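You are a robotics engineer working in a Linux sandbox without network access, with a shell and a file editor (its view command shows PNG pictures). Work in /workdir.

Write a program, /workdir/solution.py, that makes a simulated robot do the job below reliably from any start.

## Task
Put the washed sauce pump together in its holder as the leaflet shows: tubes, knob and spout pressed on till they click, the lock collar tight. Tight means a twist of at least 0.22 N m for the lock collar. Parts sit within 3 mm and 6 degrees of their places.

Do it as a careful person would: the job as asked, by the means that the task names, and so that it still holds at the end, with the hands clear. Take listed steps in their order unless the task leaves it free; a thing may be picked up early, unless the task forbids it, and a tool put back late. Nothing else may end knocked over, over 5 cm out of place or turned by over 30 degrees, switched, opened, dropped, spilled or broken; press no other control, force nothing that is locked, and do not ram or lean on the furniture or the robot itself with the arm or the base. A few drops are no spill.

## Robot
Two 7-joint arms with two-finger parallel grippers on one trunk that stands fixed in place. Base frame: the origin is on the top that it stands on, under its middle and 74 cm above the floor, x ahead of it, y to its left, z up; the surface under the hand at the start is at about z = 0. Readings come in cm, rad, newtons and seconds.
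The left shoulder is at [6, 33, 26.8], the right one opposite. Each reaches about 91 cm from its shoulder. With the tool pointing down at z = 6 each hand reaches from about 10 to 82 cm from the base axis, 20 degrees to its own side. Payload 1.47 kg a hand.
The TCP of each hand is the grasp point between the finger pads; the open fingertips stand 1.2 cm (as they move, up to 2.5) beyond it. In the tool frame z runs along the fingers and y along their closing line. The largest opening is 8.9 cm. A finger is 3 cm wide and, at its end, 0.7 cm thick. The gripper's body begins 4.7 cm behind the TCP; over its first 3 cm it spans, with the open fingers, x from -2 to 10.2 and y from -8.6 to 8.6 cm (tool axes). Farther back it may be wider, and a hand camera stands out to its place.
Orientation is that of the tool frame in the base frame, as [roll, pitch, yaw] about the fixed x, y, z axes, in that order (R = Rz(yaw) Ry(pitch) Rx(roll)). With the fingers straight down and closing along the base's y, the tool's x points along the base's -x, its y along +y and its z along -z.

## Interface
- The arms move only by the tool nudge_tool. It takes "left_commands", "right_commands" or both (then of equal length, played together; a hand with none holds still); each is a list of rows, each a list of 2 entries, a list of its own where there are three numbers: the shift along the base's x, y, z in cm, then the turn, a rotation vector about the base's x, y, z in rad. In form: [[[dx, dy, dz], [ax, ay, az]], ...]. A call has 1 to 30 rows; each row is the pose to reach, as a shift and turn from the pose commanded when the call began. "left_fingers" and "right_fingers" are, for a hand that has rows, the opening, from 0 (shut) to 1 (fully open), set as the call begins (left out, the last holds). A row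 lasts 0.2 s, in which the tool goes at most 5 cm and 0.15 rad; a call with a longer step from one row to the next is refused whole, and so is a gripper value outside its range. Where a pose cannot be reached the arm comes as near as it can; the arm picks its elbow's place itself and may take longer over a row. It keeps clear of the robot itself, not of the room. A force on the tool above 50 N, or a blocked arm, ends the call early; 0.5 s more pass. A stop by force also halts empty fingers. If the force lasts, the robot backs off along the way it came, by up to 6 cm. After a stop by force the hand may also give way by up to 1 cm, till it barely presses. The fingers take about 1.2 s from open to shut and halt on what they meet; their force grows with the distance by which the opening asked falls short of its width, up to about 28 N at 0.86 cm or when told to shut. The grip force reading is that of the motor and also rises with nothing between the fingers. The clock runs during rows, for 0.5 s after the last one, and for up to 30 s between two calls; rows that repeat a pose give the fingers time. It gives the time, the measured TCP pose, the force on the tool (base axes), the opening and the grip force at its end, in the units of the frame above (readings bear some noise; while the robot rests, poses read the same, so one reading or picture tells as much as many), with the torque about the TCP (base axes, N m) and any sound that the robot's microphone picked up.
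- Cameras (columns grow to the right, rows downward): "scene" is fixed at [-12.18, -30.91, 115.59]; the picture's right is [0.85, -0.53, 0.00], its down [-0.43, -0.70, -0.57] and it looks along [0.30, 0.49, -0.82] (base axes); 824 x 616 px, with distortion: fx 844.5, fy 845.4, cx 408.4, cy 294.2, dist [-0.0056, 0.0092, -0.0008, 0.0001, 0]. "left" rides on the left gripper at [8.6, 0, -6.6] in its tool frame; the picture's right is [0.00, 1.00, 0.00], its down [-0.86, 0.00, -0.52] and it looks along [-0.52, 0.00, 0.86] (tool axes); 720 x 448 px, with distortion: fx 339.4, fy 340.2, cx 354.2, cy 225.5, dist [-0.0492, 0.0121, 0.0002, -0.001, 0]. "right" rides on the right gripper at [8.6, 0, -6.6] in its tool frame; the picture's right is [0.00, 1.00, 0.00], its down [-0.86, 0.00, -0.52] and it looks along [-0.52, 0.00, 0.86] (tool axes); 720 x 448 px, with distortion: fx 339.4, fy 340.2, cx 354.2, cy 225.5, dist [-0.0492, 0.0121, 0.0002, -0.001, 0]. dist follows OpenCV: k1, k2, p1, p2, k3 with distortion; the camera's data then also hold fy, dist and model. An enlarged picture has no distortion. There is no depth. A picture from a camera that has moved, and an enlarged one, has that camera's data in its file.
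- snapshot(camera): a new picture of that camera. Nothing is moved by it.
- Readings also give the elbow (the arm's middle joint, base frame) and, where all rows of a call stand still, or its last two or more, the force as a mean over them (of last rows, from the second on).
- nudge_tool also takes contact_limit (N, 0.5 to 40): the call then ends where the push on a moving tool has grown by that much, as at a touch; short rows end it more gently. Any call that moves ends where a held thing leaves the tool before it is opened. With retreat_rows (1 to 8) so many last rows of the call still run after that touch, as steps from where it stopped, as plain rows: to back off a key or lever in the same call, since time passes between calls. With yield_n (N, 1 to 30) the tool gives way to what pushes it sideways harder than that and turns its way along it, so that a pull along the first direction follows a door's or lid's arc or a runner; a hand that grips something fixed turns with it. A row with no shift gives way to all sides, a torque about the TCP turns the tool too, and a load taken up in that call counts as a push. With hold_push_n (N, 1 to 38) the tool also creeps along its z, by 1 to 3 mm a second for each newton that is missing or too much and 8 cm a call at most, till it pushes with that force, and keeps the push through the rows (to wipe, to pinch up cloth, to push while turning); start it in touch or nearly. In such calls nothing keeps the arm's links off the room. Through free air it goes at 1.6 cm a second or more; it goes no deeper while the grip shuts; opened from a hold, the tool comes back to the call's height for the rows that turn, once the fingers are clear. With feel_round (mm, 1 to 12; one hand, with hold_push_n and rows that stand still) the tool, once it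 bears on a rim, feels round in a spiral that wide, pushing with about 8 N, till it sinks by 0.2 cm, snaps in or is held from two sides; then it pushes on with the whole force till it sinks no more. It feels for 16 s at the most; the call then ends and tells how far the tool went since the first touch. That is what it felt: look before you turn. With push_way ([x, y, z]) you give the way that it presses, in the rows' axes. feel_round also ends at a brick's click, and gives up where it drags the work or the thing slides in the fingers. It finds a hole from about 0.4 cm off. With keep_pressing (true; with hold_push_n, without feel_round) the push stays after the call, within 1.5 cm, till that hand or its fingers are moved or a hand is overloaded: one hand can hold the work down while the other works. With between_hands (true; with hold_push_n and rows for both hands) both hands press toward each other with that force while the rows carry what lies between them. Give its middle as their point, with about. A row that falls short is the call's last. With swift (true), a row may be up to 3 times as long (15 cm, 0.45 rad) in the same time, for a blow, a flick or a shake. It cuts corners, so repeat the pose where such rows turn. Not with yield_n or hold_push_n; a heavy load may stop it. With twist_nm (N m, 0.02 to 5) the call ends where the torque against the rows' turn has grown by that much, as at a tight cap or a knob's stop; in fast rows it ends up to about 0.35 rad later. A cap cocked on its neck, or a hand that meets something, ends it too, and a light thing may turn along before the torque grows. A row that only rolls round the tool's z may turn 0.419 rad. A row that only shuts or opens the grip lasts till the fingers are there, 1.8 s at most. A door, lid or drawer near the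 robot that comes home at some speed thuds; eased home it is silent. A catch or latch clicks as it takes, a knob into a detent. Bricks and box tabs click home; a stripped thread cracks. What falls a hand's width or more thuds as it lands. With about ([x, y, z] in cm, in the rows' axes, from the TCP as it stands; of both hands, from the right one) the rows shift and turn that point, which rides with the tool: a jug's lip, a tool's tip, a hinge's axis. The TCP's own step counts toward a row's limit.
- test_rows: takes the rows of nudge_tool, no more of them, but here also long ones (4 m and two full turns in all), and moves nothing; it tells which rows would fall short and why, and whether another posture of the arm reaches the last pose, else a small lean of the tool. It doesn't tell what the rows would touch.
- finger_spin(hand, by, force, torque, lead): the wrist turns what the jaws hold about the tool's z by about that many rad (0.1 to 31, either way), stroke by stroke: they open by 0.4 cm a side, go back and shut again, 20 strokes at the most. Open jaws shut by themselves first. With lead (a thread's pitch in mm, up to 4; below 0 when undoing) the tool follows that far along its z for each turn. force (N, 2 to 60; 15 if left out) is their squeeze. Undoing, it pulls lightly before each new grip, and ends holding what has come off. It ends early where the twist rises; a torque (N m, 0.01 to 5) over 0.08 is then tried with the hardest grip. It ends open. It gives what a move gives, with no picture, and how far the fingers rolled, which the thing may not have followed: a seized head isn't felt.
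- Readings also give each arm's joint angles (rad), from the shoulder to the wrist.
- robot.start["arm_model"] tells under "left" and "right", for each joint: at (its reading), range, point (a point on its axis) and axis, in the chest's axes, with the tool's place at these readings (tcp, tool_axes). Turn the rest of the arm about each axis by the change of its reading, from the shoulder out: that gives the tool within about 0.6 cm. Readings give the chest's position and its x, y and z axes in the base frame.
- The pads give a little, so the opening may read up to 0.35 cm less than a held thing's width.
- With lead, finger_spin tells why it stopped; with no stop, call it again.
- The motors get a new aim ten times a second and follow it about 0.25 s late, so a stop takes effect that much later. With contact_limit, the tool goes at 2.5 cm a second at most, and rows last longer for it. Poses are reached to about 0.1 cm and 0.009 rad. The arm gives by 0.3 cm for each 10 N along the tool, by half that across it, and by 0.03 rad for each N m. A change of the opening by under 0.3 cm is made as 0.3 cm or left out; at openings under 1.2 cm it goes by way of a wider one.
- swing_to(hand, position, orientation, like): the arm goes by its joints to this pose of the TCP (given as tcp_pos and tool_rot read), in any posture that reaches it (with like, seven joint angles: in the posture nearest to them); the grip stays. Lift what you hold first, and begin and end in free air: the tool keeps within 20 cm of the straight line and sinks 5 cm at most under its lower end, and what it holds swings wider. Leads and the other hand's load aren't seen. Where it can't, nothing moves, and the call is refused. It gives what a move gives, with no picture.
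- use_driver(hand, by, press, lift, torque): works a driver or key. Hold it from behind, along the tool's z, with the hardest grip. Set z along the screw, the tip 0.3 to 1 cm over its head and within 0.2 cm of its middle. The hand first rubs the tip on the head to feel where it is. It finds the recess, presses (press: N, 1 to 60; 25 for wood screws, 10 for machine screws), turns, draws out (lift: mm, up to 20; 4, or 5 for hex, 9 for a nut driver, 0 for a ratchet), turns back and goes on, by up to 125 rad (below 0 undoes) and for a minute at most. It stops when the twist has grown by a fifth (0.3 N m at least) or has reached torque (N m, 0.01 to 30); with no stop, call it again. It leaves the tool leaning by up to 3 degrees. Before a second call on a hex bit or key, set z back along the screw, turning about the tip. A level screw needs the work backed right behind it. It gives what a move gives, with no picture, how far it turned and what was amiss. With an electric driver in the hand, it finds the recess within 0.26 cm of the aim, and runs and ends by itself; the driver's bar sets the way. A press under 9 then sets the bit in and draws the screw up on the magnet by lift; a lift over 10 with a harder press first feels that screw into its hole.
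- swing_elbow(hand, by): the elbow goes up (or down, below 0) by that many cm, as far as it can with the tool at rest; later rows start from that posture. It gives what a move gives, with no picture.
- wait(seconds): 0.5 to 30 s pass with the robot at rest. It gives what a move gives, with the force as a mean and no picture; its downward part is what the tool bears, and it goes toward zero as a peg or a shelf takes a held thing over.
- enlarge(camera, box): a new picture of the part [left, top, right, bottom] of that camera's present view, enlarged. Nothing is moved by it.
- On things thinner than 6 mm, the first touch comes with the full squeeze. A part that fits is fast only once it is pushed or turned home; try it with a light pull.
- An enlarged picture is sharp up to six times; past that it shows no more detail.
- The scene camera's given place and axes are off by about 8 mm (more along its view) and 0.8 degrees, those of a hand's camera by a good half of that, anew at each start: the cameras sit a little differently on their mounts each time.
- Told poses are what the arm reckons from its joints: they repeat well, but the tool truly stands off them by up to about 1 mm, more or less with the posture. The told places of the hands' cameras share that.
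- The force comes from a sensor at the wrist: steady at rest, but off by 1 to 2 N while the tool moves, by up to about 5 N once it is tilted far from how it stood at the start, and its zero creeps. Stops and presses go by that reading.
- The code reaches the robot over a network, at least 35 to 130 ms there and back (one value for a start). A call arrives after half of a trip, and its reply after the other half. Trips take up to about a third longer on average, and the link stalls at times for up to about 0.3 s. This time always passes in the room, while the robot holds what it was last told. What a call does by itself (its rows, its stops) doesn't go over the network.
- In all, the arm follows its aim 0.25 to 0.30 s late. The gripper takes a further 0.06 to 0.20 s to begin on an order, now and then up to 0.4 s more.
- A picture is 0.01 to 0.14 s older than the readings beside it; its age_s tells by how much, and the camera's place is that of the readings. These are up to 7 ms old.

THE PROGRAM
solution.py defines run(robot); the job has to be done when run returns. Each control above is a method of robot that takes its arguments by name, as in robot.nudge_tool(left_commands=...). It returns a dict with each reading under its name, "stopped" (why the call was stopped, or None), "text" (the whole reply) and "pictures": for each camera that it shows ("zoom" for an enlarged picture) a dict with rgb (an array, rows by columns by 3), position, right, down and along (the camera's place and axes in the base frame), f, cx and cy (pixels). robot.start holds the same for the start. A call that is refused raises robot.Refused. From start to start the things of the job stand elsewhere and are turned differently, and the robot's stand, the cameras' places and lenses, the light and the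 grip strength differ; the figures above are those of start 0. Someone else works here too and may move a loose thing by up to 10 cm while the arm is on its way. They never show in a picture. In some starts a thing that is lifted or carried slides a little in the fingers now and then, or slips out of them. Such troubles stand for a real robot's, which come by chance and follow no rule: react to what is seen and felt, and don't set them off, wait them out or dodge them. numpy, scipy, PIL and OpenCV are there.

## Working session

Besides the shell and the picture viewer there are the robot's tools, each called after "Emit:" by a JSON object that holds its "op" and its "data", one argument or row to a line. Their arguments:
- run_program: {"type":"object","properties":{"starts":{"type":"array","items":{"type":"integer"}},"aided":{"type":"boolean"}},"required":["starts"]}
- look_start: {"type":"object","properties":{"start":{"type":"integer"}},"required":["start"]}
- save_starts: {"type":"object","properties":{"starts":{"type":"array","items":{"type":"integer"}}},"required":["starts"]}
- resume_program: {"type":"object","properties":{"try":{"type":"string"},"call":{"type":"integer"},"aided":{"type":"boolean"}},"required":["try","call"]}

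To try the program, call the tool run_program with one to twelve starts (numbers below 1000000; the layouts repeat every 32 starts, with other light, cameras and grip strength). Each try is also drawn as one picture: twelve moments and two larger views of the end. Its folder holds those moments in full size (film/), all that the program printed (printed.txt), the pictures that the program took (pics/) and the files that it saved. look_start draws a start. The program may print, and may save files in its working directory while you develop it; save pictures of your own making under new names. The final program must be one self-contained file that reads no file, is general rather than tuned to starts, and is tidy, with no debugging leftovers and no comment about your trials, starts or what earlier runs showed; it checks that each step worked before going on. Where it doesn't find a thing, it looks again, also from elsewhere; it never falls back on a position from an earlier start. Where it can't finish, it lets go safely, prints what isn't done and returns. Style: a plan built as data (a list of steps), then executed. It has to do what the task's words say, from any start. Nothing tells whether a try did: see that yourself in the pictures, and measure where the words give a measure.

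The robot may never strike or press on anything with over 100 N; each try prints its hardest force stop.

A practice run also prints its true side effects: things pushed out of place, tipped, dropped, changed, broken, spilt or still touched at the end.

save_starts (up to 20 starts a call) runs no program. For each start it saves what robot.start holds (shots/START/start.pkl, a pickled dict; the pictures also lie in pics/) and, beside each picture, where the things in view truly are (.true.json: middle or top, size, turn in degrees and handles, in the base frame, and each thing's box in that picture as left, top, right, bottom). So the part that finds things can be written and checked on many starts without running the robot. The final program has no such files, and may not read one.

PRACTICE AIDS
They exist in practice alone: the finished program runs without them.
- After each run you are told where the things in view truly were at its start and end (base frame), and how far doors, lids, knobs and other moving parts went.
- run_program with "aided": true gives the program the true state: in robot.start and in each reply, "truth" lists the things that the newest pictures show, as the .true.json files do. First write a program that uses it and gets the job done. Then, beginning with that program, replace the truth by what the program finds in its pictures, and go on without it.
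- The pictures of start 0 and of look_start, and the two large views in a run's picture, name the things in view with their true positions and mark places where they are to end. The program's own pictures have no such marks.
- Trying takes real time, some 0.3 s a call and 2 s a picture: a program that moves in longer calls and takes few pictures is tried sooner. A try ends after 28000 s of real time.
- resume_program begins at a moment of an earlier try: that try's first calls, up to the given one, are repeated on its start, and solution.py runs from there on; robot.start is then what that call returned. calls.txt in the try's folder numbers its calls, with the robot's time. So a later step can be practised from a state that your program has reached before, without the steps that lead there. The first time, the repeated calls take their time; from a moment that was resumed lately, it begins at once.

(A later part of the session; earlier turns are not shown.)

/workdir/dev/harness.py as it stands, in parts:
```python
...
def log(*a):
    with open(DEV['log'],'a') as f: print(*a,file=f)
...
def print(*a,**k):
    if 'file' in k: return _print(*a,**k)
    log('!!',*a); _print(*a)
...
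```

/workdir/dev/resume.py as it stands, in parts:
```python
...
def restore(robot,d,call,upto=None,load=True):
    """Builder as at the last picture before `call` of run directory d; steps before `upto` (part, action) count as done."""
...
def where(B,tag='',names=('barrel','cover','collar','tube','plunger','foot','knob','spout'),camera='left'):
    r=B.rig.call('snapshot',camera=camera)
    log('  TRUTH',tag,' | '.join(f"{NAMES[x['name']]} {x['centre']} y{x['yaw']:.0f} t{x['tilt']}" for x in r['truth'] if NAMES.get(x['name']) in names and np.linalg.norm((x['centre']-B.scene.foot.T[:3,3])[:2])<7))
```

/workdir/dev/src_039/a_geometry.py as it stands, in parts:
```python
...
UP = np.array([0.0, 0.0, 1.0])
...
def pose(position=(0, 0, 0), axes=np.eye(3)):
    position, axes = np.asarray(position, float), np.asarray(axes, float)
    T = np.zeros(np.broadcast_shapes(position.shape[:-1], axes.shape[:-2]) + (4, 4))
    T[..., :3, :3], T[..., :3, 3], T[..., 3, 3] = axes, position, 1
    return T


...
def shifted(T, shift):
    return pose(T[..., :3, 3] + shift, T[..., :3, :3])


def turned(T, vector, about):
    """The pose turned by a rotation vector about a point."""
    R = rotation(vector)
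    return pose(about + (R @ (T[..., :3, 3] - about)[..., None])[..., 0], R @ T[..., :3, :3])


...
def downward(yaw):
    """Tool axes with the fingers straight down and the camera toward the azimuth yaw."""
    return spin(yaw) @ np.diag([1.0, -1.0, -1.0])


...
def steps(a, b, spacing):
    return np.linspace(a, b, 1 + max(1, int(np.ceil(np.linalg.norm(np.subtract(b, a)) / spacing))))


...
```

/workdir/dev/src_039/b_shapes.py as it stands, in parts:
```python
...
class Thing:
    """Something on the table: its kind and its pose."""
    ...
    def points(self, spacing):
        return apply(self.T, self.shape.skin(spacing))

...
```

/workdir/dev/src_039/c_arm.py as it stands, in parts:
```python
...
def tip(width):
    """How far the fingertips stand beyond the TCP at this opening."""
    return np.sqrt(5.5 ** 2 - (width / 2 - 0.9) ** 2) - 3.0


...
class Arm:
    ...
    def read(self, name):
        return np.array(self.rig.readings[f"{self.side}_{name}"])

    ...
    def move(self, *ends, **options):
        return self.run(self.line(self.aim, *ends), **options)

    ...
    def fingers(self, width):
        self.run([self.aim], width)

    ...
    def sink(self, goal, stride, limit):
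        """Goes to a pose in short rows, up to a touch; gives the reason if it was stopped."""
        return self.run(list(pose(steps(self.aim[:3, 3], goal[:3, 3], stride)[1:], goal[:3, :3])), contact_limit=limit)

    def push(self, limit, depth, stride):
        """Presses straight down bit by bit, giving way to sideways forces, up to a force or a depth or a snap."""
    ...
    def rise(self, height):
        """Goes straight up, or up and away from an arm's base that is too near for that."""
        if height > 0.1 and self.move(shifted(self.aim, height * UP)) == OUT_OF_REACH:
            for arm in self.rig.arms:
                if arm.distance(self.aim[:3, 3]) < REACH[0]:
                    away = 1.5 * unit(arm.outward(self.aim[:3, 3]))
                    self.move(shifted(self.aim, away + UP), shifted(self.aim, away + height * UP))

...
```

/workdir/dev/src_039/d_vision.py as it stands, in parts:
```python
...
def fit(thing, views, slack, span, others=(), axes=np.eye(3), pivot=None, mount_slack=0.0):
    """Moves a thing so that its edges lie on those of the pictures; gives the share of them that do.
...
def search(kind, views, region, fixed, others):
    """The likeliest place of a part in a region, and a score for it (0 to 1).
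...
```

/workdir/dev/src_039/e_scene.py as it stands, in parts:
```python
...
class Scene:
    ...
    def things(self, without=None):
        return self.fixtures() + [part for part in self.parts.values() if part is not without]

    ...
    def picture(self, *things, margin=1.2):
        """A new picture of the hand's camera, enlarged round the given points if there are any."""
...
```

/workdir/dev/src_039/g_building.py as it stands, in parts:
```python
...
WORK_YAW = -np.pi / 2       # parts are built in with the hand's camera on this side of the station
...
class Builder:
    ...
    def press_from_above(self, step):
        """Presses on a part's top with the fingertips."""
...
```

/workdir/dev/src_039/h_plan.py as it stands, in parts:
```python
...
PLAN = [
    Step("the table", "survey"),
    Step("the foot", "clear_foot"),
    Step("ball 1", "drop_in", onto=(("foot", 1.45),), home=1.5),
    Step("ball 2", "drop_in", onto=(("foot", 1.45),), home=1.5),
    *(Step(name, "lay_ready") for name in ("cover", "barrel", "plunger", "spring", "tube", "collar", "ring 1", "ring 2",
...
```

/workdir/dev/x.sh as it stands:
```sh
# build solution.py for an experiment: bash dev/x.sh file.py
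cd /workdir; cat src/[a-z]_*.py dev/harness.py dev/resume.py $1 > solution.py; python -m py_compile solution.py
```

View /workdir/runs/039_start207/film.png

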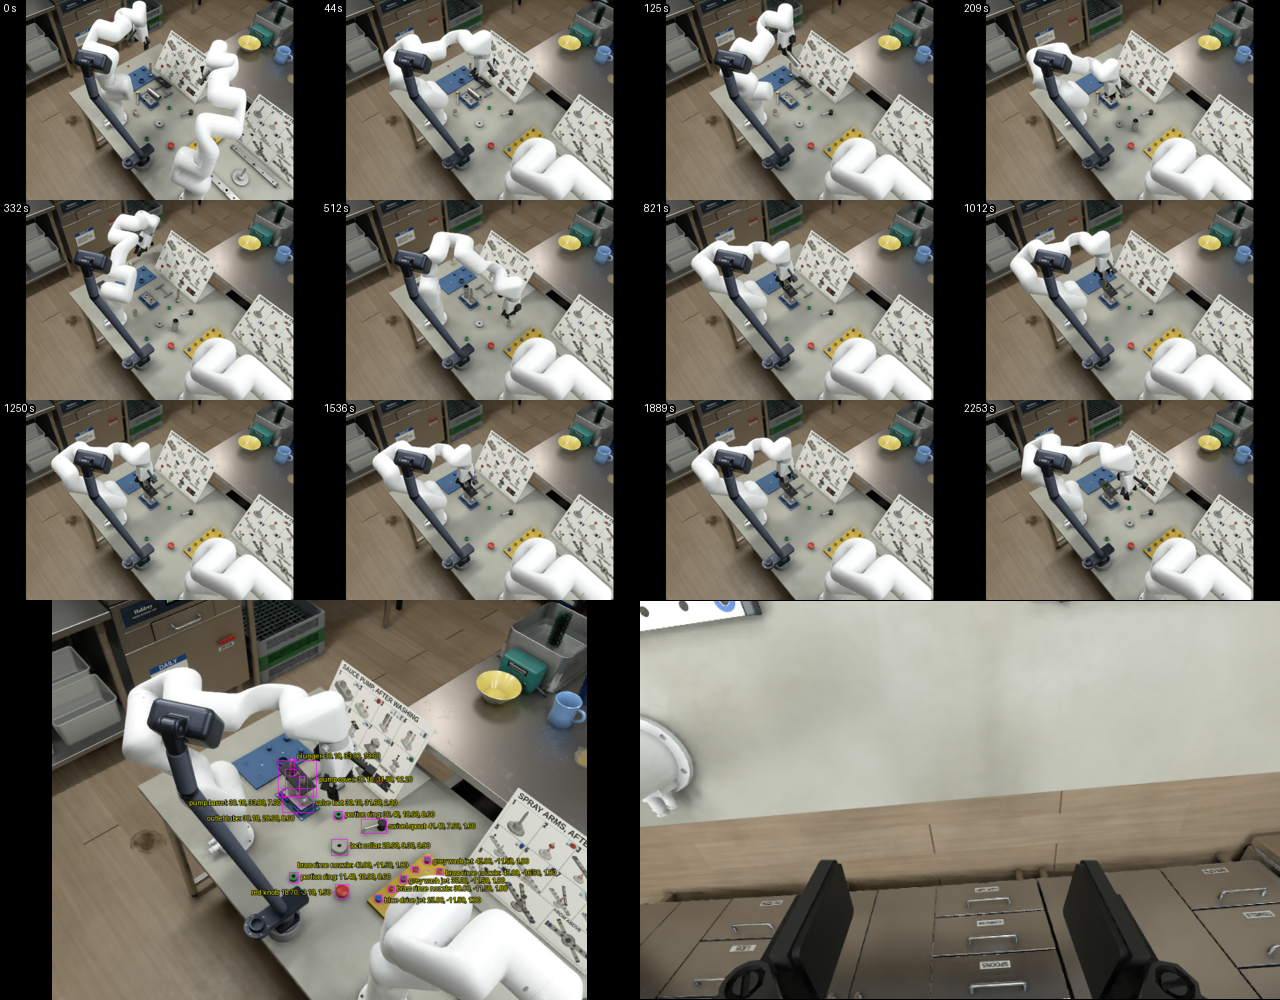

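```bash
cd /workdir; awk '/== press_on barrel/,/== drop_in spring/' runs/039_start207/log.txt | cut -c1-200; grep -n "fit barrel" runs/039_start207/log.txt | sed -n '8,30p' | cut -c1-160; sed -n '/^SHAPES/,/"station"/p' src/b_shapes.py
```

```text
== press_on barrel call 245 cpu 60
246 t402 nul 2  p 38.88 2.81 14.51 r -3.14 0.51 0.646 F 0.3 0.4 0.6 M -0.04 0.02 0.01 w 4.07  
247 t403 nul 1 fingers=0.63 p 38.92 2.83 14.54 r -3.14 0.51 0.648 F 0.3 0.3 0.6 M -0.03 0.02 0.01 w 5.61  
249 t406 nul 11  p 28.12 4.32 16.95 r 3.138 0.0 1.578 F -0.4 0.2 0.1 M -0.04 -0.04 -0.01 w 5.61  
  APPROACH barrel True w 3.6 open 5.6 tilt 0
251 enlarge camera=left box=[205, 122, 482, 294]
  fit barrel q 0.66 moved [ 0.04 -0.02 -0.18] [ 0.4 -0.1 -0.1] at [28.24  4.34  4.77] lean 0.4 err [-0.06  0.14 -0.23] tilt 0
  fit barrel q 0.57 moved [ 0.01 -0.01  0.  ] [-0.3 -0.  -0.3] at [28.26  4.42  4.96] lean 0.2 err [-0.04  0.22 -0.04] tilt 0
  fit barrel q 0.57 moved [-0.01 -0.01  0.  ] [-0.  -0.  -0.3] at [28.25  4.41  4.95] lean 0.0 err [-0.05  0.21 -0.05] tilt 0
  shown barrel 0.53 sight 0.60 views 1
252 t410 nul 2 limit=4 p 28.16 4.35 12.92 r -3.142 -0.002 1.567 F -0.4 0.3 0.2 M -0.06 -0.05 0.0 w 5.61  
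253 t411 nul 1  p 28.24 4.44 12.96 r -3.142 -0.002 1.567 F -0.6 0.1 0.0 M -0.03 -0.08 0.0 w 5.61  
254 t413 nul 7 limit=4 p 28.23 4.37 10.42 r -3.142 -0.002 1.567 F -0.3 0.2 -0.1 M -0.05 -0.03 0.0 w 5.61  
255 t414 nul 1 fingers=0.29 p 28.23 4.38 10.41 r -3.142 -0.002 1.567 F -0.2 0.2 0.0 M -0.03 -0.02 0.0 w 3.61  
257 enlarge camera=left box=[110, 155, 555, 431]
  fit barrel q 0.56 moved [ 0.11 -0.05 -0.01] [ 0.  -0.  -0.1] at [28.19  4.43  4.91] lean 0.1 err [-0.11  0.23 -0.09] tilt 0
258 t417 nul 2  p 28.19 4.37 12.96 r -3.142 -0.002 1.567 F -0.2 0.3 -1.3 M -0.05 -0.01 -0.01 w 3.61  
260 t423 nul 27  p 29.97 35.06 17.5 r 3.139 -0.005 -1.56 F -0.1 -0.1 -1.4 M -0.01 0.0 -0.01 w 3.61  
262 enlarge camera=left box=[74, 106, 598, 432]
  fit barrel q 0.71 moved [-0.    0.11 -0.05] [ 0.8  0.1 -0.1] at [29.86 35.34 11.98] lean 0.7 err [-0.04  0.14 -0.12] tilt 0
  fit foot q 0.75 moved [ 0.02  0.03 -0.  ] [-0.   0.  -0.1] at [29.93 31.67  2.25] lean 0.0 err [-0.07  0.17 -0.05] tilt 0
263 t426 nul 2  p 29.98 33.52 17.4 r -3.141 -0.019 -1.569 F -0.3 0.3 -1.0 M -0.06 -0.04 0.0 w 3.61  
  LINEUP barrel [0. 0. 0.] held [29.86 33.54  6.93] targets [29.93 33.67] load y 0.12
264 t427 nul 4 limit=3 p 29.99 33.5 16.46 r -3.141 -0.019 -1.569 F -0.2 0.3 -1.2 M -0.07 -0.01 0.0 w 3.61  
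265 t428 nul 4 limit=3 p 30.0 33.66 15.69 r -3.141 -0.019 -1.569 F -0.3 0.0 -1.1 M -0.01 -0.03 -0.01 w 3.61  
266 t430 nul 3 limit=3 p 30.04 33.62 15.05 r -3.142 -0.018 -1.569 F -0.4 0.4 -1.2 M -0.07 -0.04 -0.01 w 3.61  
267 t432 nul 12 limit=3 p 30.03 33.62 14.06 r 3.141 -0.019 -1.569 F -0.3 0.1 -1.6 M -0.07 -0.01 -0.01 w 3.61 row 7: touch 
  LOWER barrel True height 0.99 held [29.9  33.64] trim [0.08 0.08 0.  ]
268 t433 nul 3  p 30.06 33.6 14.01 r 3.138 -0.019 -1.569 F -1.5 -0.1 3.0 M -0.08 0.1 -0.01 w 3.61  
269 t434 nul 3  p 30.04 33.68 13.93 r 3.14 -0.023 -1.569 F -1.7 -0.6 4.9 M -0.12 0.11 -0.01 w 3.61  
270 t436 nul 3  p 30.07 33.63 13.7 r 3.14 -0.018 -1.569 F -1.6 0.8 3.7 M 0.0 0.08 -0.01 w 3.61  
271 t437 nul 3  p 30.04 33.64 13.59 r 3.141 -0.017 -1.567 F -1.2 0.3 6.2 M -0.01 0.08 0.0 w 3.61  
272 t438 nul 3  p 30.02 33.6 13.54 r -3.14 -0.016 -1.567 F -1.4 1.1 9.1 M 0.03 0.05 -0.01 w 3.61  
273 t440 nul 3  p 29.99 33.62 13.49 r -3.136 -0.019 -1.567 F -0.9 0.4 11.0 M -0.02 0.0 -0.01 w 3.61  
274 t441 nul 3  p 30.01 33.66 13.42 r -3.136 -0.021 -1.567 F -1.8 0.0 14.8 M -0.08 0.06 -0.02 w 3.61  
275 t442 nul 3  p 30.02 33.63 13.37 r -3.135 -0.019 -1.567 F -1.6 0.5 16.9 M 0.01 0.08 -0.01 w 3.61  
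276 t443 nul 3  p 29.93 33.61 13.04 r -3.129 -0.017 -1.567 F 0.0 0.4 13.1 M 0.01 -0.08 -0.01 w 3.61  {'heard': 'snap'}
277 t444 nul 1  p 29.98 33.61 13.04 r -3.135 -0.019 -1.568 F 0.6 0.4 -2.7 M -0.02 -0.26 0.04 w 3.61  
278 t446 nul 1 fingers=0.54 p 29.98 33.61 13.04 r -3.135 -0.019 -1.568 F -0.2 0.3 -0.1 M -0.05 -0.02 0.0 w 4.84  
279 t446 nul 1  p 29.96 33.59 16.5 r -3.137 -0.017 -1.567 F -0.1 0.2 0.1 M -0.05 0.0 -0.01 w 4.84  
281 enlarge camera=left box=[173, 140, 508, 348]
  fit barrel q 0.71 moved [ 0.01  0.15 -0.  ] [-0.5 -0.2 -0. ] at [29.93 33.79  7.55] lean 0.5 err [-0.07  0.19 -0.05] tilt 2
  shown barrel 0.66 sight 0.61 views 1
== press_on tube call 281 cpu 61
282 t449 nul 1 fingers=0.4 p 29.97 33.6 16.48 r -3.138 -0.017 -1.567 F -0.3 0.2 0.0 M -0.06 -0.02 -0.01 w 3.63  
284 t456 nul 27  p 44.11 19.19 16.99 r -3.135 0.004 1.572 F -0.3 0.3 0.0 M -0.06 -0.03 0.0 w 3.63  
  APPROACH tube True w 1.6 open 3.6 tilt 0
286 enlarge camera=left box=[193, 128, 488, 311]
  fit tube q 0.54 moved [-0.04  0.07  0.02] [ 0.8 -0.1  0. ] at [44.04 19.22  6.02] lean 0.8 err [-0.06  0.12  0.02] tilt 0
  fit tube q 0.54 moved [-0.01 -0.1   0.  ] [-0.  0.  0.] at [44.03 19.12  6.  ] lean 0.0 err [-0.07  0.02  0.  ] tilt 0
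  shown tube 0.52 sight 0.64 views 1
287 t459 nul 2 limit=4 p 44.08 19.18 12.97 r -3.133 0.002 1.571 F -0.3 0.5 0.1 M -0.08 -0.03 0.0 w 3.63  
288 t462 nul 7 limit=4 p 44.1 19.18 10.5 r -3.135 0.004 1.571 F -0.3 0.3 0.1 M -0.05 -0.03 0.0 w 3.63  
289 t463 nul 1 fingers=0.07 p 44.11 19.18 10.5 r -3.135 0.004 1.571 F -0.3 0.2 0.2 M -0.05 -0.05 0.0 w 1.56  
291 enlarge camera=left box=[98, 162, 557, 447]
  fit tube q 0.60 moved [ 0.11 -0.09 -0.  ] [-0.4 -0.1  0.2] at [44.04 19.12  6.01] lean 0.4 err [-0.06  0.02  0.01] tilt 0
292 t466 nul 2  p 44.05 19.2 13.03 r -3.133 0.002 1.571 F -0.1 0.3 -1.0 M -0.06 0.0 0.0 w 1.56  
293 test left left hand would fall short: row 13, 14, 15, 16, 17, 18 (row 13: the arm would meet the robot's body; short by 0.3 cm and 1.065 rad; another posture of the arm reaches the last pose)
295 t470 nul 17  p 44.1 19.19 38.05 r -3.136 0.003 1.573 F -0.3 0.3 -0.8 M -0.06 -0.02 0.0 w 1.56  
296 t474 swl 0  p 34.38 27.01 37.99 r 3.137 0.002 -1.569 F -0.1 0.3 -0.7 M -0.06 0.0 0.0 w 1.56  
298 t479 nul 19  p 27.05 28.58 17.57 r 3.14 -0.003 -1.569 F -0.3 0.1 -0.8 M -0.02 -0.02 0.0 w 1.56  
300 enlarge camera=left box=[77, 129, 588, 447]
  fit tube q 0.62 moved [ 0.   -0.02 -0.02] [-0.2 -0.1  0. ] at [27.   28.79 13.08] lean 0.2 err [-0.1   0.19 -0.02] tilt 0
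  fit foot q 0.74 moved [-0.02 -0.03 -0.  ] [0.  0.  0.1] at [29.92 31.64  2.25] lean 0.0 err [-0.08  0.14 -0.05] tilt 0
301 t482 nul 3  p 30.05 28.58 17.42 r 3.14 -0.003 -1.569 F -0.2 0.3 -0.9 M -0.07 -0.01 0.0 w 1.56  
  LINEUP tube [0. 0. 0.] held [29.92 28.65  6.9 ] targets [29.92 28.64] load y 0.11
302 t483 nul 4 limit=3 p 30.09 28.53 16.52 r 3.14 -0.003 -1.569 F -0.2 0.3 -0.4 M -0.05 0.0 0.0 w 1.56  
303 t485 nul 4 limit=3 p 30.04 28.6 15.77 r 3.14 -0.003 -1.569 F -0.3 0.5 -0.5 M -0.09 -0.02 0.0 w 1.56  
304 t486 nul 3 limit=3 p 30.05 28.59 15.07 r 3.14 -0.003 -1.569 F -0.1 0.4 -0.6 M -0.07 0.02 0.0 w 1.56  
305 t489 nul 12 limit=3 p 30.05 28.54 13.25 r 3.14 -0.003 -1.569 F -0.3 0.1 0.5 M -0.06 0.02 0.0 w 1.56 row 10: touch 
  LOWER tube True height 0.13 held [29.92 28.61] trim [-0.03 -0.    0.  ]
306 t490 nul 3  p 30.09 28.5 13.24 r 3.139 0.0 -1.569 F -2.7 -1.3 4.8 M -0.07 0.21 0.01 w 1.56  
307 t491 nul 3  p 30.06 28.46 13.22 r -3.14 0.003 -1.569 F -1.9 0.4 8.0 M -0.02 0.15 0.0 w 1.56  
308 t493 nul 3  p 30.07 28.49 13.21 r -3.138 0.002 -1.569 F -2.4 -0.2 12.0 M -0.06 0.2 0.0 w 1.56  
309 t494 nul 3  p 30.08 28.51 13.2 r -3.136 0.0 -1.569 F -2.9 -0.5 15.7 M -0.1 0.26 0.0 w 1.56  
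310 t495 nul 3  p 30.02 28.49 13.2 r -3.131 0.002 -1.569 F -1.8 0.0 17.3 M -0.05 0.14 0.0 w 1.56  
311 t497 nul 3  p 30.0 28.42 13.11 r -3.131 0.004 -1.569 F -1.1 1.0 19.2 M 0.0 0.21 0.0 w 1.56  {'heard': 'snap'}
312 t498 nul 1  p 30.02 28.42 13.11 r -3.136 0.004 -1.569 F 0.0 0.5 0.3 M -0.08 -0.06 0.0 w 1.56  
313 t499 nul 1 fingers=0.31 p 30.02 28.42 13.11 r -3.138 0.004 -1.569 F -0.3 0.3 0.0 M -0.07 -0.02 0.0 w 2.79  
314 t500 nul 2  p 30.04 28.41 18.66 r -3.136 0.002 -1.57 F -0.3 0.1 0.3 M -0.03 -0.02 -0.01 w 2.79  
316 enlarge camera=left box=[181, 134, 499, 332]
  fit tube q 0.58 moved [-0.02  0.1  -0.  ] [0.6 0.1 0. ] at [29.94 28.66  8.6 ] lean 0.6 err [-0.06  0.16 -0.  ] tilt 0
  shown tube 0.55 sight 0.63 views 1
== drop_in spring call 316 cpu 63
285:  fit barrel q 0.66 moved [ 0.04 -0.02 -0.18] [ 0.4 -0.1 -0.1] at [28.24  4.34  4.77] lean 0.4 err [-0.06  0.14 -0.23] tilt 0
286:  fit barrel q 0.57 moved [ 0.01 -0.01  0.  ] [-0.3 -0.  -0.3] at [28.26  4.42  4.96] lean 0.2 err [-0.04  0.22 -0.04] tilt 0
287:  fit barrel q 0.57 moved [-0.01 -0.01  0.  ] [-0.  -0.  -0.3] at [28.25  4.41  4.95] lean 0.0 err [-0.05  0.21 -0.05] tilt 0
294:  fit barrel q 0.56 moved [ 0.11 -0.05 -0.01] [ 0.  -0.  -0.1] at [28.19  4.43  4.91] lean 0.1 err [-0.11  0.23 -0.09] tilt 0
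298:  fit barrel q 0.71 moved [-0.    0.11 -0.05] [ 0.8  0.1 -0.1] at [29.86 35.34 11.98] lean 0.7 err [-0.04  0.14 -0.12] tilt 0
320:  fit barrel q 0.71 moved [ 0.01  0.15 -0.  ] [-0.5 -0.2 -0. ] at [29.93 33.79  7.55] lean 0.5 err [-0.07  0.19 -0.05] tilt 2
382:  fit barrel q 0.75 moved [-0.01  0.06 -0.  ] [-0.2  0.  -0. ] at [29.92 33.84  7.55] lean 0.7 err [-0.08  0.24 -0.05] tilt 2
416:  fit barrel q 0.77 moved [0.02 0.   0.  ] [0.1 0.  0. ] at [29.94 33.85  7.55] lean 0.6 err [-0.06  0.25 -0.05] tilt 2
450:  fit barrel q 0.67 moved [ 0.04  0.01 -0.  ] [-0.4  0.3  0. ] at [29.98 33.85  7.55] lean 1.0 err [-0.02  0.15 -0.05] tilt 2
516:  fit barrel q 0.57 moved [0.03 0.02 0.  ] [-0.  -0.1 -0. ] at [30.01 33.87  7.55] lean 1.0 err [ 0.01  0.17 -0.05] tilt 2
574:  fit barrel q 0.61 moved [-0.01  0.01 -0.  ] [-0.1 -0.   0. ] at [30.   33.88  7.55] lean 1.1 err [ 0.    0.18 -0.05] tilt 2
622:  fit barrel q 0.59 moved [ 0.   -0.01 -0.  ] [-0.   0.2  0. ] at [30.01 33.87  7.55] lean 1.2 err [-0.09  0.17 -0.05] tilt 2
692:  fit barrel q 0.56 moved [0.01 0.   0.  ] [-0.   0.2  0. ] at [30.01 33.88  7.55] lean 1.3 err [-0.09  0.18 -0.05] tilt 2
746:  fit barrel q 0.60 moved [ 0.    0.01 -0.  ] [-0.1  0.1  0. ] at [30.01 33.88  7.55] lean 1.4 err [-0.09  0.18 -0.05] tilt 2
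793:  fit barrel q 0.61 moved [ 0.04 -0.03 -0.  ] [0.1 0.3 0. ] at [30.05 33.85  7.55] lean 1.5 err [-0.05  0.15 -0.05] tilt 2
872:  fit barrel q 0.57 moved [-0.02  0.03 -0.  ] [-0.2 -0.1  0. ] at [30.03 33.88  7.55] lean 1.7 err [-0.07  0.18 -0.05] tilt 2
925:  fit barrel q 0.50 moved [0.03 0.03 0.  ] [-0.  0. -0.] at [30.06 33.91  7.55] lean 1.7 err [-0.04  0.21 -0.05] tilt 2
965:  fit barrel q 0.56 moved [ 0.02  0.04 -0.  ] [-0.3 -0.  -0. ] at [30.08 33.95  7.54] lean 2.0 err [-0.02  0.25 -0.06] tilt 2
1040:  fit barrel q 0.55 moved [ 0.01 -0.02 -0.  ] [ 0. -0. -0.] at [30.09 33.93  7.54] lean 1.9 err [-0.01  0.23 -0.06] tilt 2
1091:  fit barrel q 0.49 moved [ 0.04 -0.04  0.  ] [ 0.3 -0.  -0. ] at [30.12 33.89  7.55] lean 1.6 err [ 0.02  0.19 -0.05] tilt 2
1134:  fit barrel q 0.54 moved [ 0.03  0.03 -0.  ] [-0.1  0.  -0. ] at [30.15 33.92  7.55] lean 1.7 err [ 0.05  0.22 -0.05] tilt 2
1209:  fit barrel q 0.52 moved [-0.01  0.02 -0.  ] [-0.2 -0.1 -0. ] at [30.14 33.94  7.54] lean 1.9 err [ 0.04  0.24 -0.06] tilt 2
1260:  fit barrel q 0.55 moved [-0.02  0.02 -0.  ] [-0.1 -0.2 -0. ] at [30.13 33.96  7.54] lean 1.9 err [ 0.03  0.26 -0.06] tilt 2
SHAPES = {
    "ball": Shape(Ball(0.65, "red")),
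    "barrel": Shape(Lathe([(0, 1.8, 1.5), (7.7, 1.8, 1.5), (7.7, 2.2, 1.5), (7.9, 2.2, 1.5), (7.9, 1.8, 1.5),
                           (9.9, 1.8, 1.5)], "steel")),
    "tube": Shape(Lathe([(0, 1.4, 1.15), (2.0, 1.4, 1.15), (2.5, 0.8, 0.6), (7.6, 0.8, 0.6), (7.6, 1.2, 0.6),
                         (7.9, 1.2, 0.6), (7.9, 0.8, 0.6), (12, 0.8, 0.6)], "steel")),
    "spring": Shape(Lathe([(0, 1.2, 1.03), (4.5, 1.2, 1.03)], "coil")),
    "plunger": Shape(Lathe([(0, 1.0, 0), (0.2, 1.45, 0), (1.2, 1.45, 0)], "yellow"),
                     Lathe([(1.2, 0.5, 0), (9.85, 0.5, 0), (10, 0.36, 0)], "steel")),
    "cover": Shape(Block((-6, -2.8, 0), (6, 2.8, 0.8), "black", holes=((-2, 1.88), (3, 0.88)))),
    "collar": Shape(Lathe([(0, 2.3, 1.85), (1.3, 2.3, 1.85), (1.3, 2.3, 0.6), (1.7, 2.3, 0.6)], "steel")),
    "ring": Shape(Lathe([(0, 1.3, 0.64), (1.2, 1.3, 0.64)], "green")),
    "knob": Shape(Lathe([(0, 1.1, 0.5), (1.6, 1.1, 0.5), (1.6, 1.9, 0), (2.5, 1.9, 0), (2.74, 1.3, 0),
                         (2.9, 0, 0)], "red")),
    "spout": Shape(Lathe([(0, 1.4, 0.85), (1.5, 1.4, 0.85), (1.5, 1.4, 0), (2.78, 1.4, 0), (3.1, 1.1, 0)], "black"),
                   rod((1.4, 0, 2.2), (5.7, 0, 2.2), 0.45, "steel"), rod((5.7, 0, 2.2), (6.7, 0, 1.05), 0.45, "steel")),
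    "foot": Shape(Block((-2.47, -4.93, 0.4), (2.47, 4.93, 2.5)),
                  post(*BIG, [(2.6, 1.44, 0.83), (3.98, 1.44, 0.83), (4.1, 1.33, 0.83)]),
                  post(*SMALL, [(2.6, 1.09, 0.83), (3.98, 1.09, 0.83), (4.1, 0.97, 0.83)])),
    "station": Shape(Block((-4.05, -7.05, 0), (4.05, 7.05, 0.4), "blue"),
```

```bash
cd /workdir; cat > dev/tilts.py <<'E'
"""tilts of barrel and tube at the press: python dev/tilts.py DIR..."""
import sys,re,numpy as np
for d in sys.argv[1:]:
    L=open(d+'/log.txt').read().splitlines(); step=''; out={}
    for i,l in enumerate(L):
        if l.startswith('=='): step=l.split(' call')[0][3:]
        for k in('barrel','tube'):
            if step=='press_on '+k:
                if l.startswith('  LINEUP'):
                    f=[x for x in L[max(0,i-6):i] if x.startswith('  fit '+k)]
                    if f: m=re.search(r'q ([\d.]+) moved \[(.*?)\] \[(.*?)\].*tilt (\d+)',f[-1]); out[k]=f"q{m[1]} dz{float(m[2].split()[2]):+.2f} rot{float(m[3].split()[0]):+.1f} true{m[4]}" if m else ''
                if 'snap' in l and 'heard' in l:
                    m=re.search(r' r (\S+) (\S+) (\S+) F (\S+) (\S+) (\S+)',l); r=float(m[1]); out[k]+=f" | roll{np.degrees(r-np.sign(r)*np.pi):+.1f} pitch{np.degrees(float(m[2])):+.1f} F{float(m[6]):.0f}"
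            if step=='slide_on cover' and l.startswith('  fit '+k):
                m=re.search(r'at \[(.*?)\].* err \[(.*?)\] tilt (\d+)',l)
                if m: out[k+'y']=float(m[1].split()[1])-float(m[2].split()[1]); out[k+'t']=m[3]
        if step=='slide_on cover':
            if 'touch' in l and 'limit=3' in l: out['touch']=out.get('touch',0)+1
            if 'LINEUP' in l: m=re.search(r'targets \[(.*?)\] \[(.*?)\]',l); out['dy']=float(m[2].split()[1])-float(m[1].split()[1])
    if 'barrely' in out: print(d[-7:],'B',out['barrel'],'t'+out['barrelt'],'  T',out['tube'],'t'+out.get('tubet',''),f" gap {out['barrely']-out.get('tubey',0):.1f} seen {out['dy']:+.2f} touches",out.get('touch'))
E
python dev/tilts.py runs/02[2-4]_* runs/030_* runs/031_* runs/039_* 2>&1 | sed 's/art//'
```

```text
t171 B q0.76 dz-0.11 rot+0.2 true0 | roll+0.7 pitch-1.7 F25 t1   T q0.61 dz+0.05 rot-0.7 true1 | roll+0.3 pitch+0.4 F24 t0  gap 5.0 seen +0.19 touches 3
t173 B q0.79 dz-0.08 rot+0.5 true1 | roll+0.4 pitch-0.4 F13 t1   T q0.68 dz+0.00 rot+0.3 true0 | roll+0.4 pitch-0.4 F23 t0  gap 4.9 seen -0.01 touches 2
t175 B q0.81 dz-0.04 rot+0.5 true0 | roll+0.5 pitch-0.9 F13 t1   T q0.70 dz+0.03 rot-0.1 true0 | roll+0.5 pitch-0.2 F18 t0  gap 5.1 seen +0.19 touches 7
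t176 B q0.73 dz-0.07 rot+0.6 true1 | roll+0.1 pitch-0.8 F18 t1   T q0.69 dz-0.03 rot-0.3 true0 | roll-0.1 pitch-0.4 F21 t0  gap 5.0 seen +0.13 touches 1
t177 B q0.65 dz-0.12 rot+0.2 true0 | roll+0.5 pitch-0.2 F2 t0   T q0.60 dz-0.01 rot-0.2 true0 | roll+0.9 pitch-1.3 F32 t0  gap 5.1 seen +0.04 touches 2
t178 B q0.64 dz-0.11 rot+0.4 true1 | roll+0.0 pitch+0.1 F15 t0   T q0.68 dz-0.02 rot-0.2 true1 | roll+0.3 pitch-1.5 F34 t0  gap 5.0 seen +0.00 touches 1
t179 B q0.71 dz-0.12 rot+0.4 true1 | roll+0.4 pitch-0.7 F22 t1   T q0.70 dz-0.00 rot+0.1 true0 | roll-0.1 pitch-0.2 F19 t0  gap 4.9 seen -0.30 touches 6
t180 B q0.70 dz-0.14 rot+0.4 true1 | roll+1.0 pitch-0.7 F20 t1   T q0.66 dz-0.01 rot-0.4 true0 | roll+0.1 pitch-0.2 F25 t0  gap 5.0 seen +0.01 touches 4
t181 B q0.67 dz-0.10 rot+0.4 true1 | roll+0.4 pitch-0.8 F17 t1   T q0.70 dz+0.01 rot-0.2 true0 | roll+0.3 pitch-1.9 F27 t0  gap 4.9 seen -0.34 touches 6
t182 B q0.73 dz-0.22 rot+1.0 true0 | roll+0.4 pitch-1.2 F14 t0   T q0.67 dz-0.01 rot+0.8 true0 | roll+0.3 pitch-1.6 F18 t0  gap 5.0 seen +0.00 touches 2
t183 B q0.79 dz-0.04 rot+0.1 true0 | roll+0.4 pitch-0.5 F13 t1   T q0.69 dz+0.08 rot-0.1 true0 | roll+0.6 pitch-0.1 F27 t0  gap 5.0 seen -0.04 touches 2
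t184 B q0.81 dz-0.08 rot+0.6 true0 | roll-0.0 pitch-1.4 F1 t0   T q0.73 dz-0.01 rot-0.1 true0 | roll+0.5 pitch-0.9 F20 t0  gap 5.0 seen +0.07 touches 1
t185 B q0.72 dz-0.05 rot+0.7 true1 | roll+0.5 pitch-1.9 F20 t1   T q0.61 dz+0.04 rot+0.1 true0 | roll+0.4 pitch-1.2 F31 t0  gap 4.9 seen -0.21 touches 6
t186 B q0.73 dz-0.14 rot+0.2 true1 | roll-0.0 pitch-0.9 F1 t0   T q0.57 dz+0.02 rot-0.2 true0 | roll+0.6 pitch-1.3 F29 t0  gap 5.0 seen -0.14 touches 3
t187 B q0.49 dz-0.10 rot+1.0 true1 | roll+0.9 pitch-0.5 F16 t1   T q0.56 dz+0.01 rot+0.1 true1 | roll+0.9 pitch-0.7 F31 t0  gap 5.1 seen +0.15 touches 8
t189 B q0.79 dz-0.19 rot+0.5 true0 | roll+0.7 pitch-0.6 F24 t1   T q0.66 dz-0.03 rot+0.1 true1 | roll+0.6 pitch-0.5 F25 t0  gap 5.0 seen +0.08 touches 3
t190 B q0.82 dz-0.04 rot+0.7 true1 | roll+1.4 pitch-0.9 F16 t2   T q0.66 dz+0.03 rot-0.1 true0 | roll+0.7 pitch-1.2 F32 t0  gap 4.9 seen -0.15 touches 5
t191 B q0.73 dz-0.15 rot-0.1 true0 | roll+0.2 pitch+0.3 F10 t0   T q0.68 dz-0.07 rot-0.1 true1 | roll+0.4 pitch-0.8 F26 t0  gap 5.0 seen -0.06 touches 5
t220 B q0.79 dz-0.07 rot+0.6 true0 | roll+0.4 pitch-1.2 F16 t1   T q0.68 dz+0.03 rot+0.4 true0 | roll+0.7 pitch-1.3 F28 t0  gap 5.0 seen -0.05 touches 2
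t192 B q0.64 dz-0.14 rot+0.2 true0 | roll+0.9 pitch+0.8 F0 t1   T q0.65 dz-0.00 rot-0.2 true0 | roll+1.0 pitch-0.1 F26 t0  gap 5.0 seen -0.13 touches 6
t193 B q0.71 dz-0.13 rot+0.7 true0 | roll+0.7 pitch+0.2 F13 t0   T q0.56 dz+0.01 rot+0.0 true0 | roll+0.2 pitch-0.5 F16 t0  gap 5.0 seen +0.09 touches 1
t194 B q0.72 dz-0.06 rot+0.6 true1 | roll+0.9 pitch-1.8 F25 t0   T q0.60 dz-0.06 rot+0.5 true1 | roll+0.4 pitch-1.7 F19 t0  gap 5.0 seen +0.02 touches 2
t195 B q0.75 dz-0.16 rot+0.5 true0 | roll+0.8 pitch-0.8 F20 t1   T q0.61 dz-0.00 rot-0.2 true1 | roll+0.6 pitch-0.6 F18 t0  gap 5.0 seen +0.01 touches 5
t196 B q0.60 dz-0.07 rot+0.5 true1 | roll+1.0 pitch+0.6 F0 t1   T q0.64 dz+0.00 rot-0.2 true0 | roll+0.5 pitch+0.4 F22 t0  gap 4.9 seen -0.07 touches 5
t198 B q0.68 dz-0.12 rot+0.2 true1 | roll+0.6 pitch+0.0 F19 t1   T q0.68 dz-0.00 rot-0.3 true0 | roll+0.7 pitch-0.2 F27 t0  gap 5.0 seen +0.16 touches 6
t199 B q0.72 dz-0.12 rot+0.6 true1 | roll+0.3 pitch-0.7 F1 t0   T q0.68 dz-0.02 rot-0.3 true0 | roll+0.4 pitch-0.8 F24 t0  gap 5.0 seen -0.01 touches 2
t201 B q0.82 dz-0.03 rot+0.1 true0 | roll+0.8 pitch-0.5 F1 t1   T q0.66 dz+0.04 rot-0.6 true0 | roll+0.8 pitch+0.3 F18 t0  gap 5.0 seen +0.08 touches 4
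t202 B q0.72 dz-0.15 rot+0.5 true1 | roll+0.2 pitch-0.4 F10 t0   T q0.67 dz-0.00 rot+0.1 true0 | roll+0.5 pitch-0.9 F20 t0  gap 5.0 seen -0.01 touches 1
t203 B q0.75 dz-0.06 rot+0.6 true1 | roll+0.1 pitch-0.7 F11 t2   T q0.69 dz-0.09 rot-0.8 true1 | roll+0.6 pitch-0.3 F27 t0  gap 4.9 seen -0.34 touches 6
t204 B q0.69 dz-0.11 rot+0.3 true1 | roll-0.0 pitch-0.6 F18 t0   T q0.68 dz-0.02 rot-0.3 true0 | roll+0.1 pitch-0.5 F18 t0  gap 5.0 seen -0.10 touches 1
t205 B q0.76 dz-0.14 rot+0.5 true1 | roll+0.2 pitch-0.3 F15 t0   T q0.69 dz-0.06 rot-0.2 true0 | roll+0.4 pitch-1.1 F32 t0  gap 5.0 seen +0.07 touches 2
t206 B q0.80 dz-0.03 rot+0.5 true0 | roll-0.2 pitch-0.1 F12 t0   T q0.65 dz-0.01 rot-0.5 true0 | roll+0.8 pitch+0.0 F30 t0  gap 5.0 seen +0.07 touches 4
t207 B q0.71 dz-0.05 rot+0.8 true0 | roll+0.7 pitch-1.0 F13 t2   T q0.62 dz-0.02 rot-0.2 true0 | roll+0.6 pitch+0.2 F19 t0  gap 5.2 seen +0.30 touches 7
t208 B q0.80 dz-0.08 rot+0.6 true0 | roll-0.1 pitch-0.6 F13 t1   T q0.69 dz-0.01 rot-0.3 true0 | roll+0.4 pitch-0.6 F22 t0  gap 4.9 seen -0.16 touches 3
t209 B q0.81 dz-0.05 rot+0.7 true0 | roll+0.7 pitch-1.2 F27 t1   T q0.62 dz-0.05 rot-0.0 true0 | roll+0.5 pitch-0.9 F22 t0  gap 5.0 seen +0.11 touches 6
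t229 B q0.79 dz-0.15 rot+0.6 true0 | roll+0.5 pitch-1.4 F24 t1   T q0.60 dz+0.03 rot-0.0 true0 | roll+0.6 pitch-1.1 F26 t0  gap 5.0 seen +0.17 touches 6
```

```bash
cd /workdir; for s in 039_start203 039_start204 039_start202 031_start199 030_start190; do echo $s; awk '/== press_on barrel/,/== press_on tube/' runs/$s/log.txt | sed -n '/LOWER/,/fingers=/p' | cut -c1-150; done; grep -h "LOWER barrel\|LOWER tube" runs/039*/log.txt runs/031*/log.txt | awk '{print $2,$5}' | sort | tr '\n' ' '
```

```text
039_start203
  LOWER barrel True height 0.98 held [30.09  3.48] trim [-0.02 -0.02  0.  ]
256 t364 nul 3  p 30.02 3.42 14.01 r 3.135 -0.005 -1.566 F -0.8 0.8 2.4 M -0.02 -0.08 0.0 w 3.6  
257 t365 nul 3  p 29.98 3.46 13.89 r 3.134 -0.007 -1.565 F -0.6 0.4 5.1 M -0.1 -0.04 0.0 w 3.6  
258 t366 nul 3  p 30.02 3.45 13.61 r 3.135 -0.005 -1.565 F -0.7 0.6 3.7 M -0.08 -0.05 0.0 w 3.6  
259 t368 nul 3  p 29.98 3.43 13.54 r 3.136 -0.005 -1.565 F -0.8 1.3 7.0 M 0.01 -0.11 0.0 w 3.6  
260 t369 nul 3  p 30.03 3.43 13.49 r 3.135 -0.005 -1.566 F -2.0 1.0 9.4 M 0.01 0.02 0.01 w 3.6  
261 t370 nul 3  p 30.04 3.35 13.44 r 3.136 -0.005 -1.565 F -1.6 1.5 11.9 M 0.05 0.0 0.0 w 3.6  
262 t371 nul 3  p 30.01 3.39 13.39 r 3.14 -0.011 -1.565 F -1.0 1.0 14.3 M -0.07 -0.03 0.0 w 3.6  
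263 t373 nul 3  p 29.98 3.5 13.0 r -3.14 -0.012 -1.565 F 0.2 0.2 11.0 M -0.11 -0.19 0.01 w 3.6  {'heard': 'snap'}
264 t373 nul 1  p 30.02 3.49 13.0 r 3.14 -0.007 -1.566 F 0.2 -0.4 0.7 M -0.16 -0.32 0.03 w 3.6  
265 t375 nul 1 fingers=0.54 p 29.93 3.44 13.01 r 3.128 -0.004 -1.565 F -1.0 0.4 0.3 M -0.06 -0.16 0.0 w 4.83  
039_start204
  LOWER barrel True height 0.98 held [29.89  3.52] trim [ 0.1  -0.09  0.  ]
271 t410 nul 3  p 29.95 3.49 14.02 r 3.131 -0.001 -1.571 F 1.0 -0.9 1.5 M 0.0 -0.04 0.01 w 3.52  
272 t412 nul 3  p 29.96 3.5 13.96 r 3.133 -0.002 -1.571 F 1.0 -0.7 4.2 M 0.02 -0.02 0.0 w 3.52  
273 t413 nul 3  p 29.97 3.49 13.91 r 3.133 -0.002 -1.571 F 0.3 -0.1 7.1 M 0.08 0.0 0.01 w 3.48  
274 t414 nul 3  p 29.95 3.52 13.62 r 3.133 0.0 -1.571 F 0.9 0.5 6.1 M 0.02 0.0 0.0 w 3.48  
275 t415 nul 3  p 29.97 3.51 13.6 r 3.133 -0.002 -1.571 F 1.0 0.1 8.0 M 0.04 0.08 -0.01 w 3.48  
276 t417 nul 3  p 29.99 3.42 13.5 r 3.133 -0.004 -1.571 F 0.8 0.0 11.7 M 0.06 0.09 -0.02 w 3.48  
277 t418 nul 3  p 30.03 3.43 13.44 r 3.133 -0.009 -1.573 F -0.2 -0.9 14.0 M -0.08 0.14 -0.01 w 3.48  
278 t419 nul 3  p 30.02 3.39 13.4 r 3.135 -0.007 -1.571 F 0.2 0.4 16.3 M 0.03 0.11 0.01 w 3.48  
279 t420 nul 3  p 30.05 3.39 13.38 r 3.135 -0.011 -1.573 F -0.6 -0.1 19.4 M 0.04 0.2 0.0 w 3.48  
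280 t422 nul 3  p 30.0 3.43 13.34 r 3.141 -0.012 -1.571 F 0.7 -0.2 20.3 M 0.03 0.02 0.01 w 3.48  
281 t423 nul 3  p 29.96 3.55 12.98 r 3.141 -0.01 -1.571 F 1.5 -1.1 17.5 M 0.01 -0.03 0.0 w 3.48  {'heard': 'snap'}
282 t424 nul 1  p 29.93 3.58 12.99 r 3.138 -0.002 -1.573 F 2.5 -1.9 -2.1 M -0.12 -0.23 -0.02 w 3.48  
283 t425 nul 1 fingers=0.53 p 29.94 3.58 12.98 r 3.131 0.005 -1.572 F 0.6 0.0 -0.4 M -0.02 0.09 0.01 w 4.72  
039_start202
  LOWER barrel True height 0.81 held [29.74  3.52] trim [-0.   -0.02  0.  ]
267 t386 nul 3  p 29.91 3.59 13.99 r 3.131 -0.003 -1.566 F -0.7 0.1 2.6 M 0.06 0.01 0.01 w 3.6  
268 t388 nul 3  p 29.95 3.56 13.88 r 3.131 -0.003 -1.566 F -1.3 0.6 4.8 M 0.14 0.07 0.0 w 3.6  
269 t389 nul 3  p 29.88 3.6 13.64 r 3.135 -0.005 -1.566 F 0.3 -0.2 3.0 M -0.01 -0.03 0.01 w 3.6  
270 t390 nul 3  p 29.94 3.55 13.55 r 3.133 -0.003 -1.566 F -1.3 0.4 6.0 M 0.07 0.05 0.01 w 3.6  
271 t391 nul 3  p 29.89 3.51 13.5 r 3.14 -0.004 -1.566 F -0.4 -0.1 7.4 M -0.03 -0.03 0.03 w 3.6  
272 t393 nul 3  p 29.94 3.5 13.45 r 3.138 -0.004 -1.566 F -1.0 0.6 10.8 M -0.02 0.05 0.0 w 3.6  
273 t394 nul 3  p 29.96 3.54 13.39 r 3.14 -0.009 -1.567 F -1.5 -0.7 13.5 M -0.02 0.08 0.0 w 3.6  
274 t395 nul 3  p 29.96 3.5 13.34 r -3.141 -0.005 -1.565 F -1.1 0.5 15.4 M 0.07 0.07 0.0 w 3.6  
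275 t396 nul 3  p 29.89 3.56 12.93 r -3.138 -0.007 -1.566 F 2.3 -1.1 9.9 M 0.01 -0.02 -0.02 w 3.6  {'heard': 'snap'}
276 t397 nul 1  p 29.9 3.64 12.94 r 3.138 0.0 -1.567 F -0.6 -2.1 -1.5 M -0.01 -0.09 -0.02 w 3.6  
277 t398 nul 1 fingers=0.54 p 29.91 3.64 13.05 r 3.138 0.0 -1.567 F -0.2 -0.3 0.0 M 0.06 -0.03 0.0 w 4.83  
031_start199
  LOWER barrel True height 1.14 held [29.93  3.4 ] trim [ 0.11 -0.06  0.  ]
281 t394 nul 3  p 29.91 3.37 14.2 r 3.131 0.002 -1.568 F 0.0 0.5 -0.6 M -0.06 -0.06 0.01 w 3.47  
282 t395 nul 3  p 29.95 3.35 14.1 r 3.129 0.003 -1.568 F -0.6 0.7 3.1 M 0.07 0.0 0.0 w 3.47  
283 t396 nul 3  p 29.93 3.38 14.05 r 3.131 0.0 -1.568 F -0.8 0.4 5.1 M 0.03 -0.01 0.01 w 3.47  
284 t398 nul 3  p 29.93 3.36 13.96 r 3.131 0.0 -1.568 F -1.4 0.9 8.3 M 0.09 0.06 0.01 w 3.47  
285 t399 nul 3  p 29.98 3.3 13.89 r 3.133 0.0 -1.565 F -1.5 1.0 10.0 M 0.1 0.04 0.04 w 3.47  
286 t400 nul 3  p 29.92 3.41 13.59 r 3.138 -0.005 -1.566 F 1.0 -0.5 6.3 M -0.12 -0.18 0.03 w 3.47  
287 t401 nul 3  p 29.95 3.36 13.58 r 3.136 -0.002 -1.567 F -0.3 0.7 10.6 M 0.09 -0.05 0.02 w 3.47  
288 t402 nul 3  p 29.99 3.27 13.53 r 3.135 0.0 -1.568 F -1.5 1.8 14.5 M 0.16 0.03 0.03 w 3.47  
289 t404 nul 3  p 29.94 3.36 13.5 r 3.14 -0.007 -1.567 F -0.4 0.6 15.7 M 0.0 -0.06 0.01 w 3.47  
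290 t405 nul 3  p 29.98 3.36 13.45 r 3.138 -0.007 -1.567 F -1.2 1.0 19.7 M 0.06 0.0 0.0 w 3.47  
291 t406 nul 3  p 29.99 3.3 13.4 r 3.138 -0.005 -1.568 F -1.9 1.9 23.2 M 0.12 0.07 0.03 w 3.47  
292 t407 nul 3  p 29.95 3.35 13.37 r 3.142 -0.01 -1.567 F -1.6 0.9 24.5 M 0.11 0.0 0.01 w 3.47  
293 t409 nul 3  p 29.94 3.38 13.35 r -3.14 -0.012 -1.567 F -1.5 1.0 27.6 M 0.06 0.05 0.02 w 3.47  
294 t410 nul 3  p 29.88 3.5 12.97 r -3.136 -0.012 -1.567 F -0.6 0.1 0.6 M 0.06 -0.02 0.01 w 3.47 row 3: the force on the tool passed its limit at 50 N
295 t411 nul 1  p 29.87 3.51 12.98 r -3.135 -0.012 -1.567 F 0.1 -0.4 -2.2 M 0.01 -0.06 0.01 w 3.47  
296 t412 nul 1 fingers=0.52 p 29.88 3.49 13.0 r -3.134 -0.014 -1.567 F -0.6 0.2 0.2 M -0.02 -0.08 0.01 w 4.65  
030_start190
  LOWER barrel True height 1.09 held [30.02  3.38] trim [-0.05 -0.01  0.  ]
269 t359 nul 3  p 29.86 3.15 14.03 r -3.123 -0.005 -1.565 F -0.5 0.0 2.2 M 0.06 0.0 0.01 w 3.53  
270 t361 nul 3  p 29.86 3.12 13.94 r -3.123 -0.005 -1.565 F -0.7 0.7 4.1 M 0.08 0.0 0.01 w 3.53  
271 t362 nul 3  p 29.85 3.11 13.75 r -3.121 -0.011 -1.567 F -0.6 -0.6 3.2 M -0.04 0.02 0.0 w 3.53  
272 t363 nul 3  p 29.85 3.14 13.64 r -3.119 -0.01 -1.566 F -0.2 -0.6 4.1 M 0.01 -0.06 0.01 w 3.53  
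273 t364 nul 3  p 29.87 3.11 13.57 r -3.121 -0.009 -1.566 F -0.9 0.2 7.4 M 0.12 0.0 -0.01 w 3.53  
274 t365 nul 3  p 29.87 3.06 13.49 r -3.123 -0.01 -1.566 F -1.1 -0.3 9.2 M 0.11 0.07 0.01 w 3.53  
275 t366 nul 3  p 29.84 3.05 13.45 r -3.119 -0.011 -1.565 F -0.7 0.5 12.2 M 0.13 0.06 0.0 w 3.53  
276 t368 nul 3  p 29.83 3.05 13.39 r -3.121 -0.012 -1.567 F -1.6 0.4 15.4 M 0.13 0.08 0.0 w 3.53  
277 t369 nul 3  p 29.83 3.04 13.34 r -3.121 -0.014 -1.565 F -1.9 0.6 17.4 M 0.18 0.13 -0.01 w 3.53  
278 t370 nul 3  p 29.78 3.15 13.01 r -3.117 -0.016 -1.567 F 0.0 0.5 16.0 M 0.12 0.02 -0.05 w 3.53  {'heard': 'snap'}
279 t371 nul 1  p 29.8 3.13 13.02 r -3.122 -0.003 -1.566 F -1.3 1.1 -2.6 M 0.07 -0.06 0.0 w 3.53  
280 t373 nul 1 fingers=0.54 p 29.88 3.16 13.09 r -3.122 -0.003 -1.566 F -0.4 0.1 -0.2 M -0.01 -0.07 0.0 w 4.76  
barrel 0.81 barrel 0.89 barrel 0.91 barrel 0.94 barrel 0.94 barrel 0.94 barrel 0.96 barrel 0.98 barrel 0.98 barrel 0.98 barrel 0.99 barrel 1.01 barrel 1.03 barrel 1.08 barrel 1.12 barrel 1.14 barrel 1.20 tube 0.07 tube 0.07 tube 0.08 tube 0.10 tube 0.10 tube 0.11 tube 0.12 tube 0.12 tube 0.13 tube 0.13 tube 0.14 tube 0.14 tube 0.16 tube 0.93 tube 0.98 tube 1.11 tube 1.15 
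```

```bash
cd /workdir; grep -n "" runs/039_start207/calls.txt | sed -n '279,283p'; cat > dev/x4.py <<'E'
def run(robot):
    B=restore(robot,'039_start207',281,upto=('tube','press_on'),load=False)
    sc,arm=B.scene,B.arm; step=next(s for s in PLAN if s.part=='barrel' and s.onto)
    home=arm.aim.copy()
    def measure(tag):
        arm.fingers(5.6); arm.move(home)
        part=Thing('barrel',sc.seat('barrel')); v=sc.picture(part.points(1.0))
        for _ in range(3): fit(part,[v],[0.1,0.1,0.02,0.06,0.06,0.01],0.3,sc.things(without=sc.parts['barrel']),pivot=part.T[:3,3])
        log('MEASURE',tag,part.T[:3,3],np.degrees(part.T[:2,2])); where(B,tag)
    measure('first')
    seat=sc.seat('barrel'); grip=pose(seat[:3,3]+(8.0+tip(3.6))*UP,sc.foot.T[:3,:3]@downward(WORK_YAW))
    for dy in (-0.3,-0.6,0.4):
        arm.move(shifted(grip,[0,0.15,3])); arm.sink(shifted(grip,[0,0.15,0]),0.4,4); arm.fingers(2.6); g=arm.aim.copy()
        for k in steps(0,dy,0.1)[1:]:
            arm.run([turned(g,[-k/8.5,0,0],seat[:3,3]+0.7*UP)]*3)
        arm.fingers(5.0); arm.rise(3)
        measure(f'after dy {dy}')
    B.press_from_above(step); B.arm.push(0,0,1)
    measure('after press')
E
bash dev/x.sh dev/x4.py
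```

```text
279:279 446.5 s nudge_tool
280:280 447.7 s wait
281:281 447.8 s enlarge
282:282 449.4 s nudge_tool
283:283 449.6 s test_rows
```

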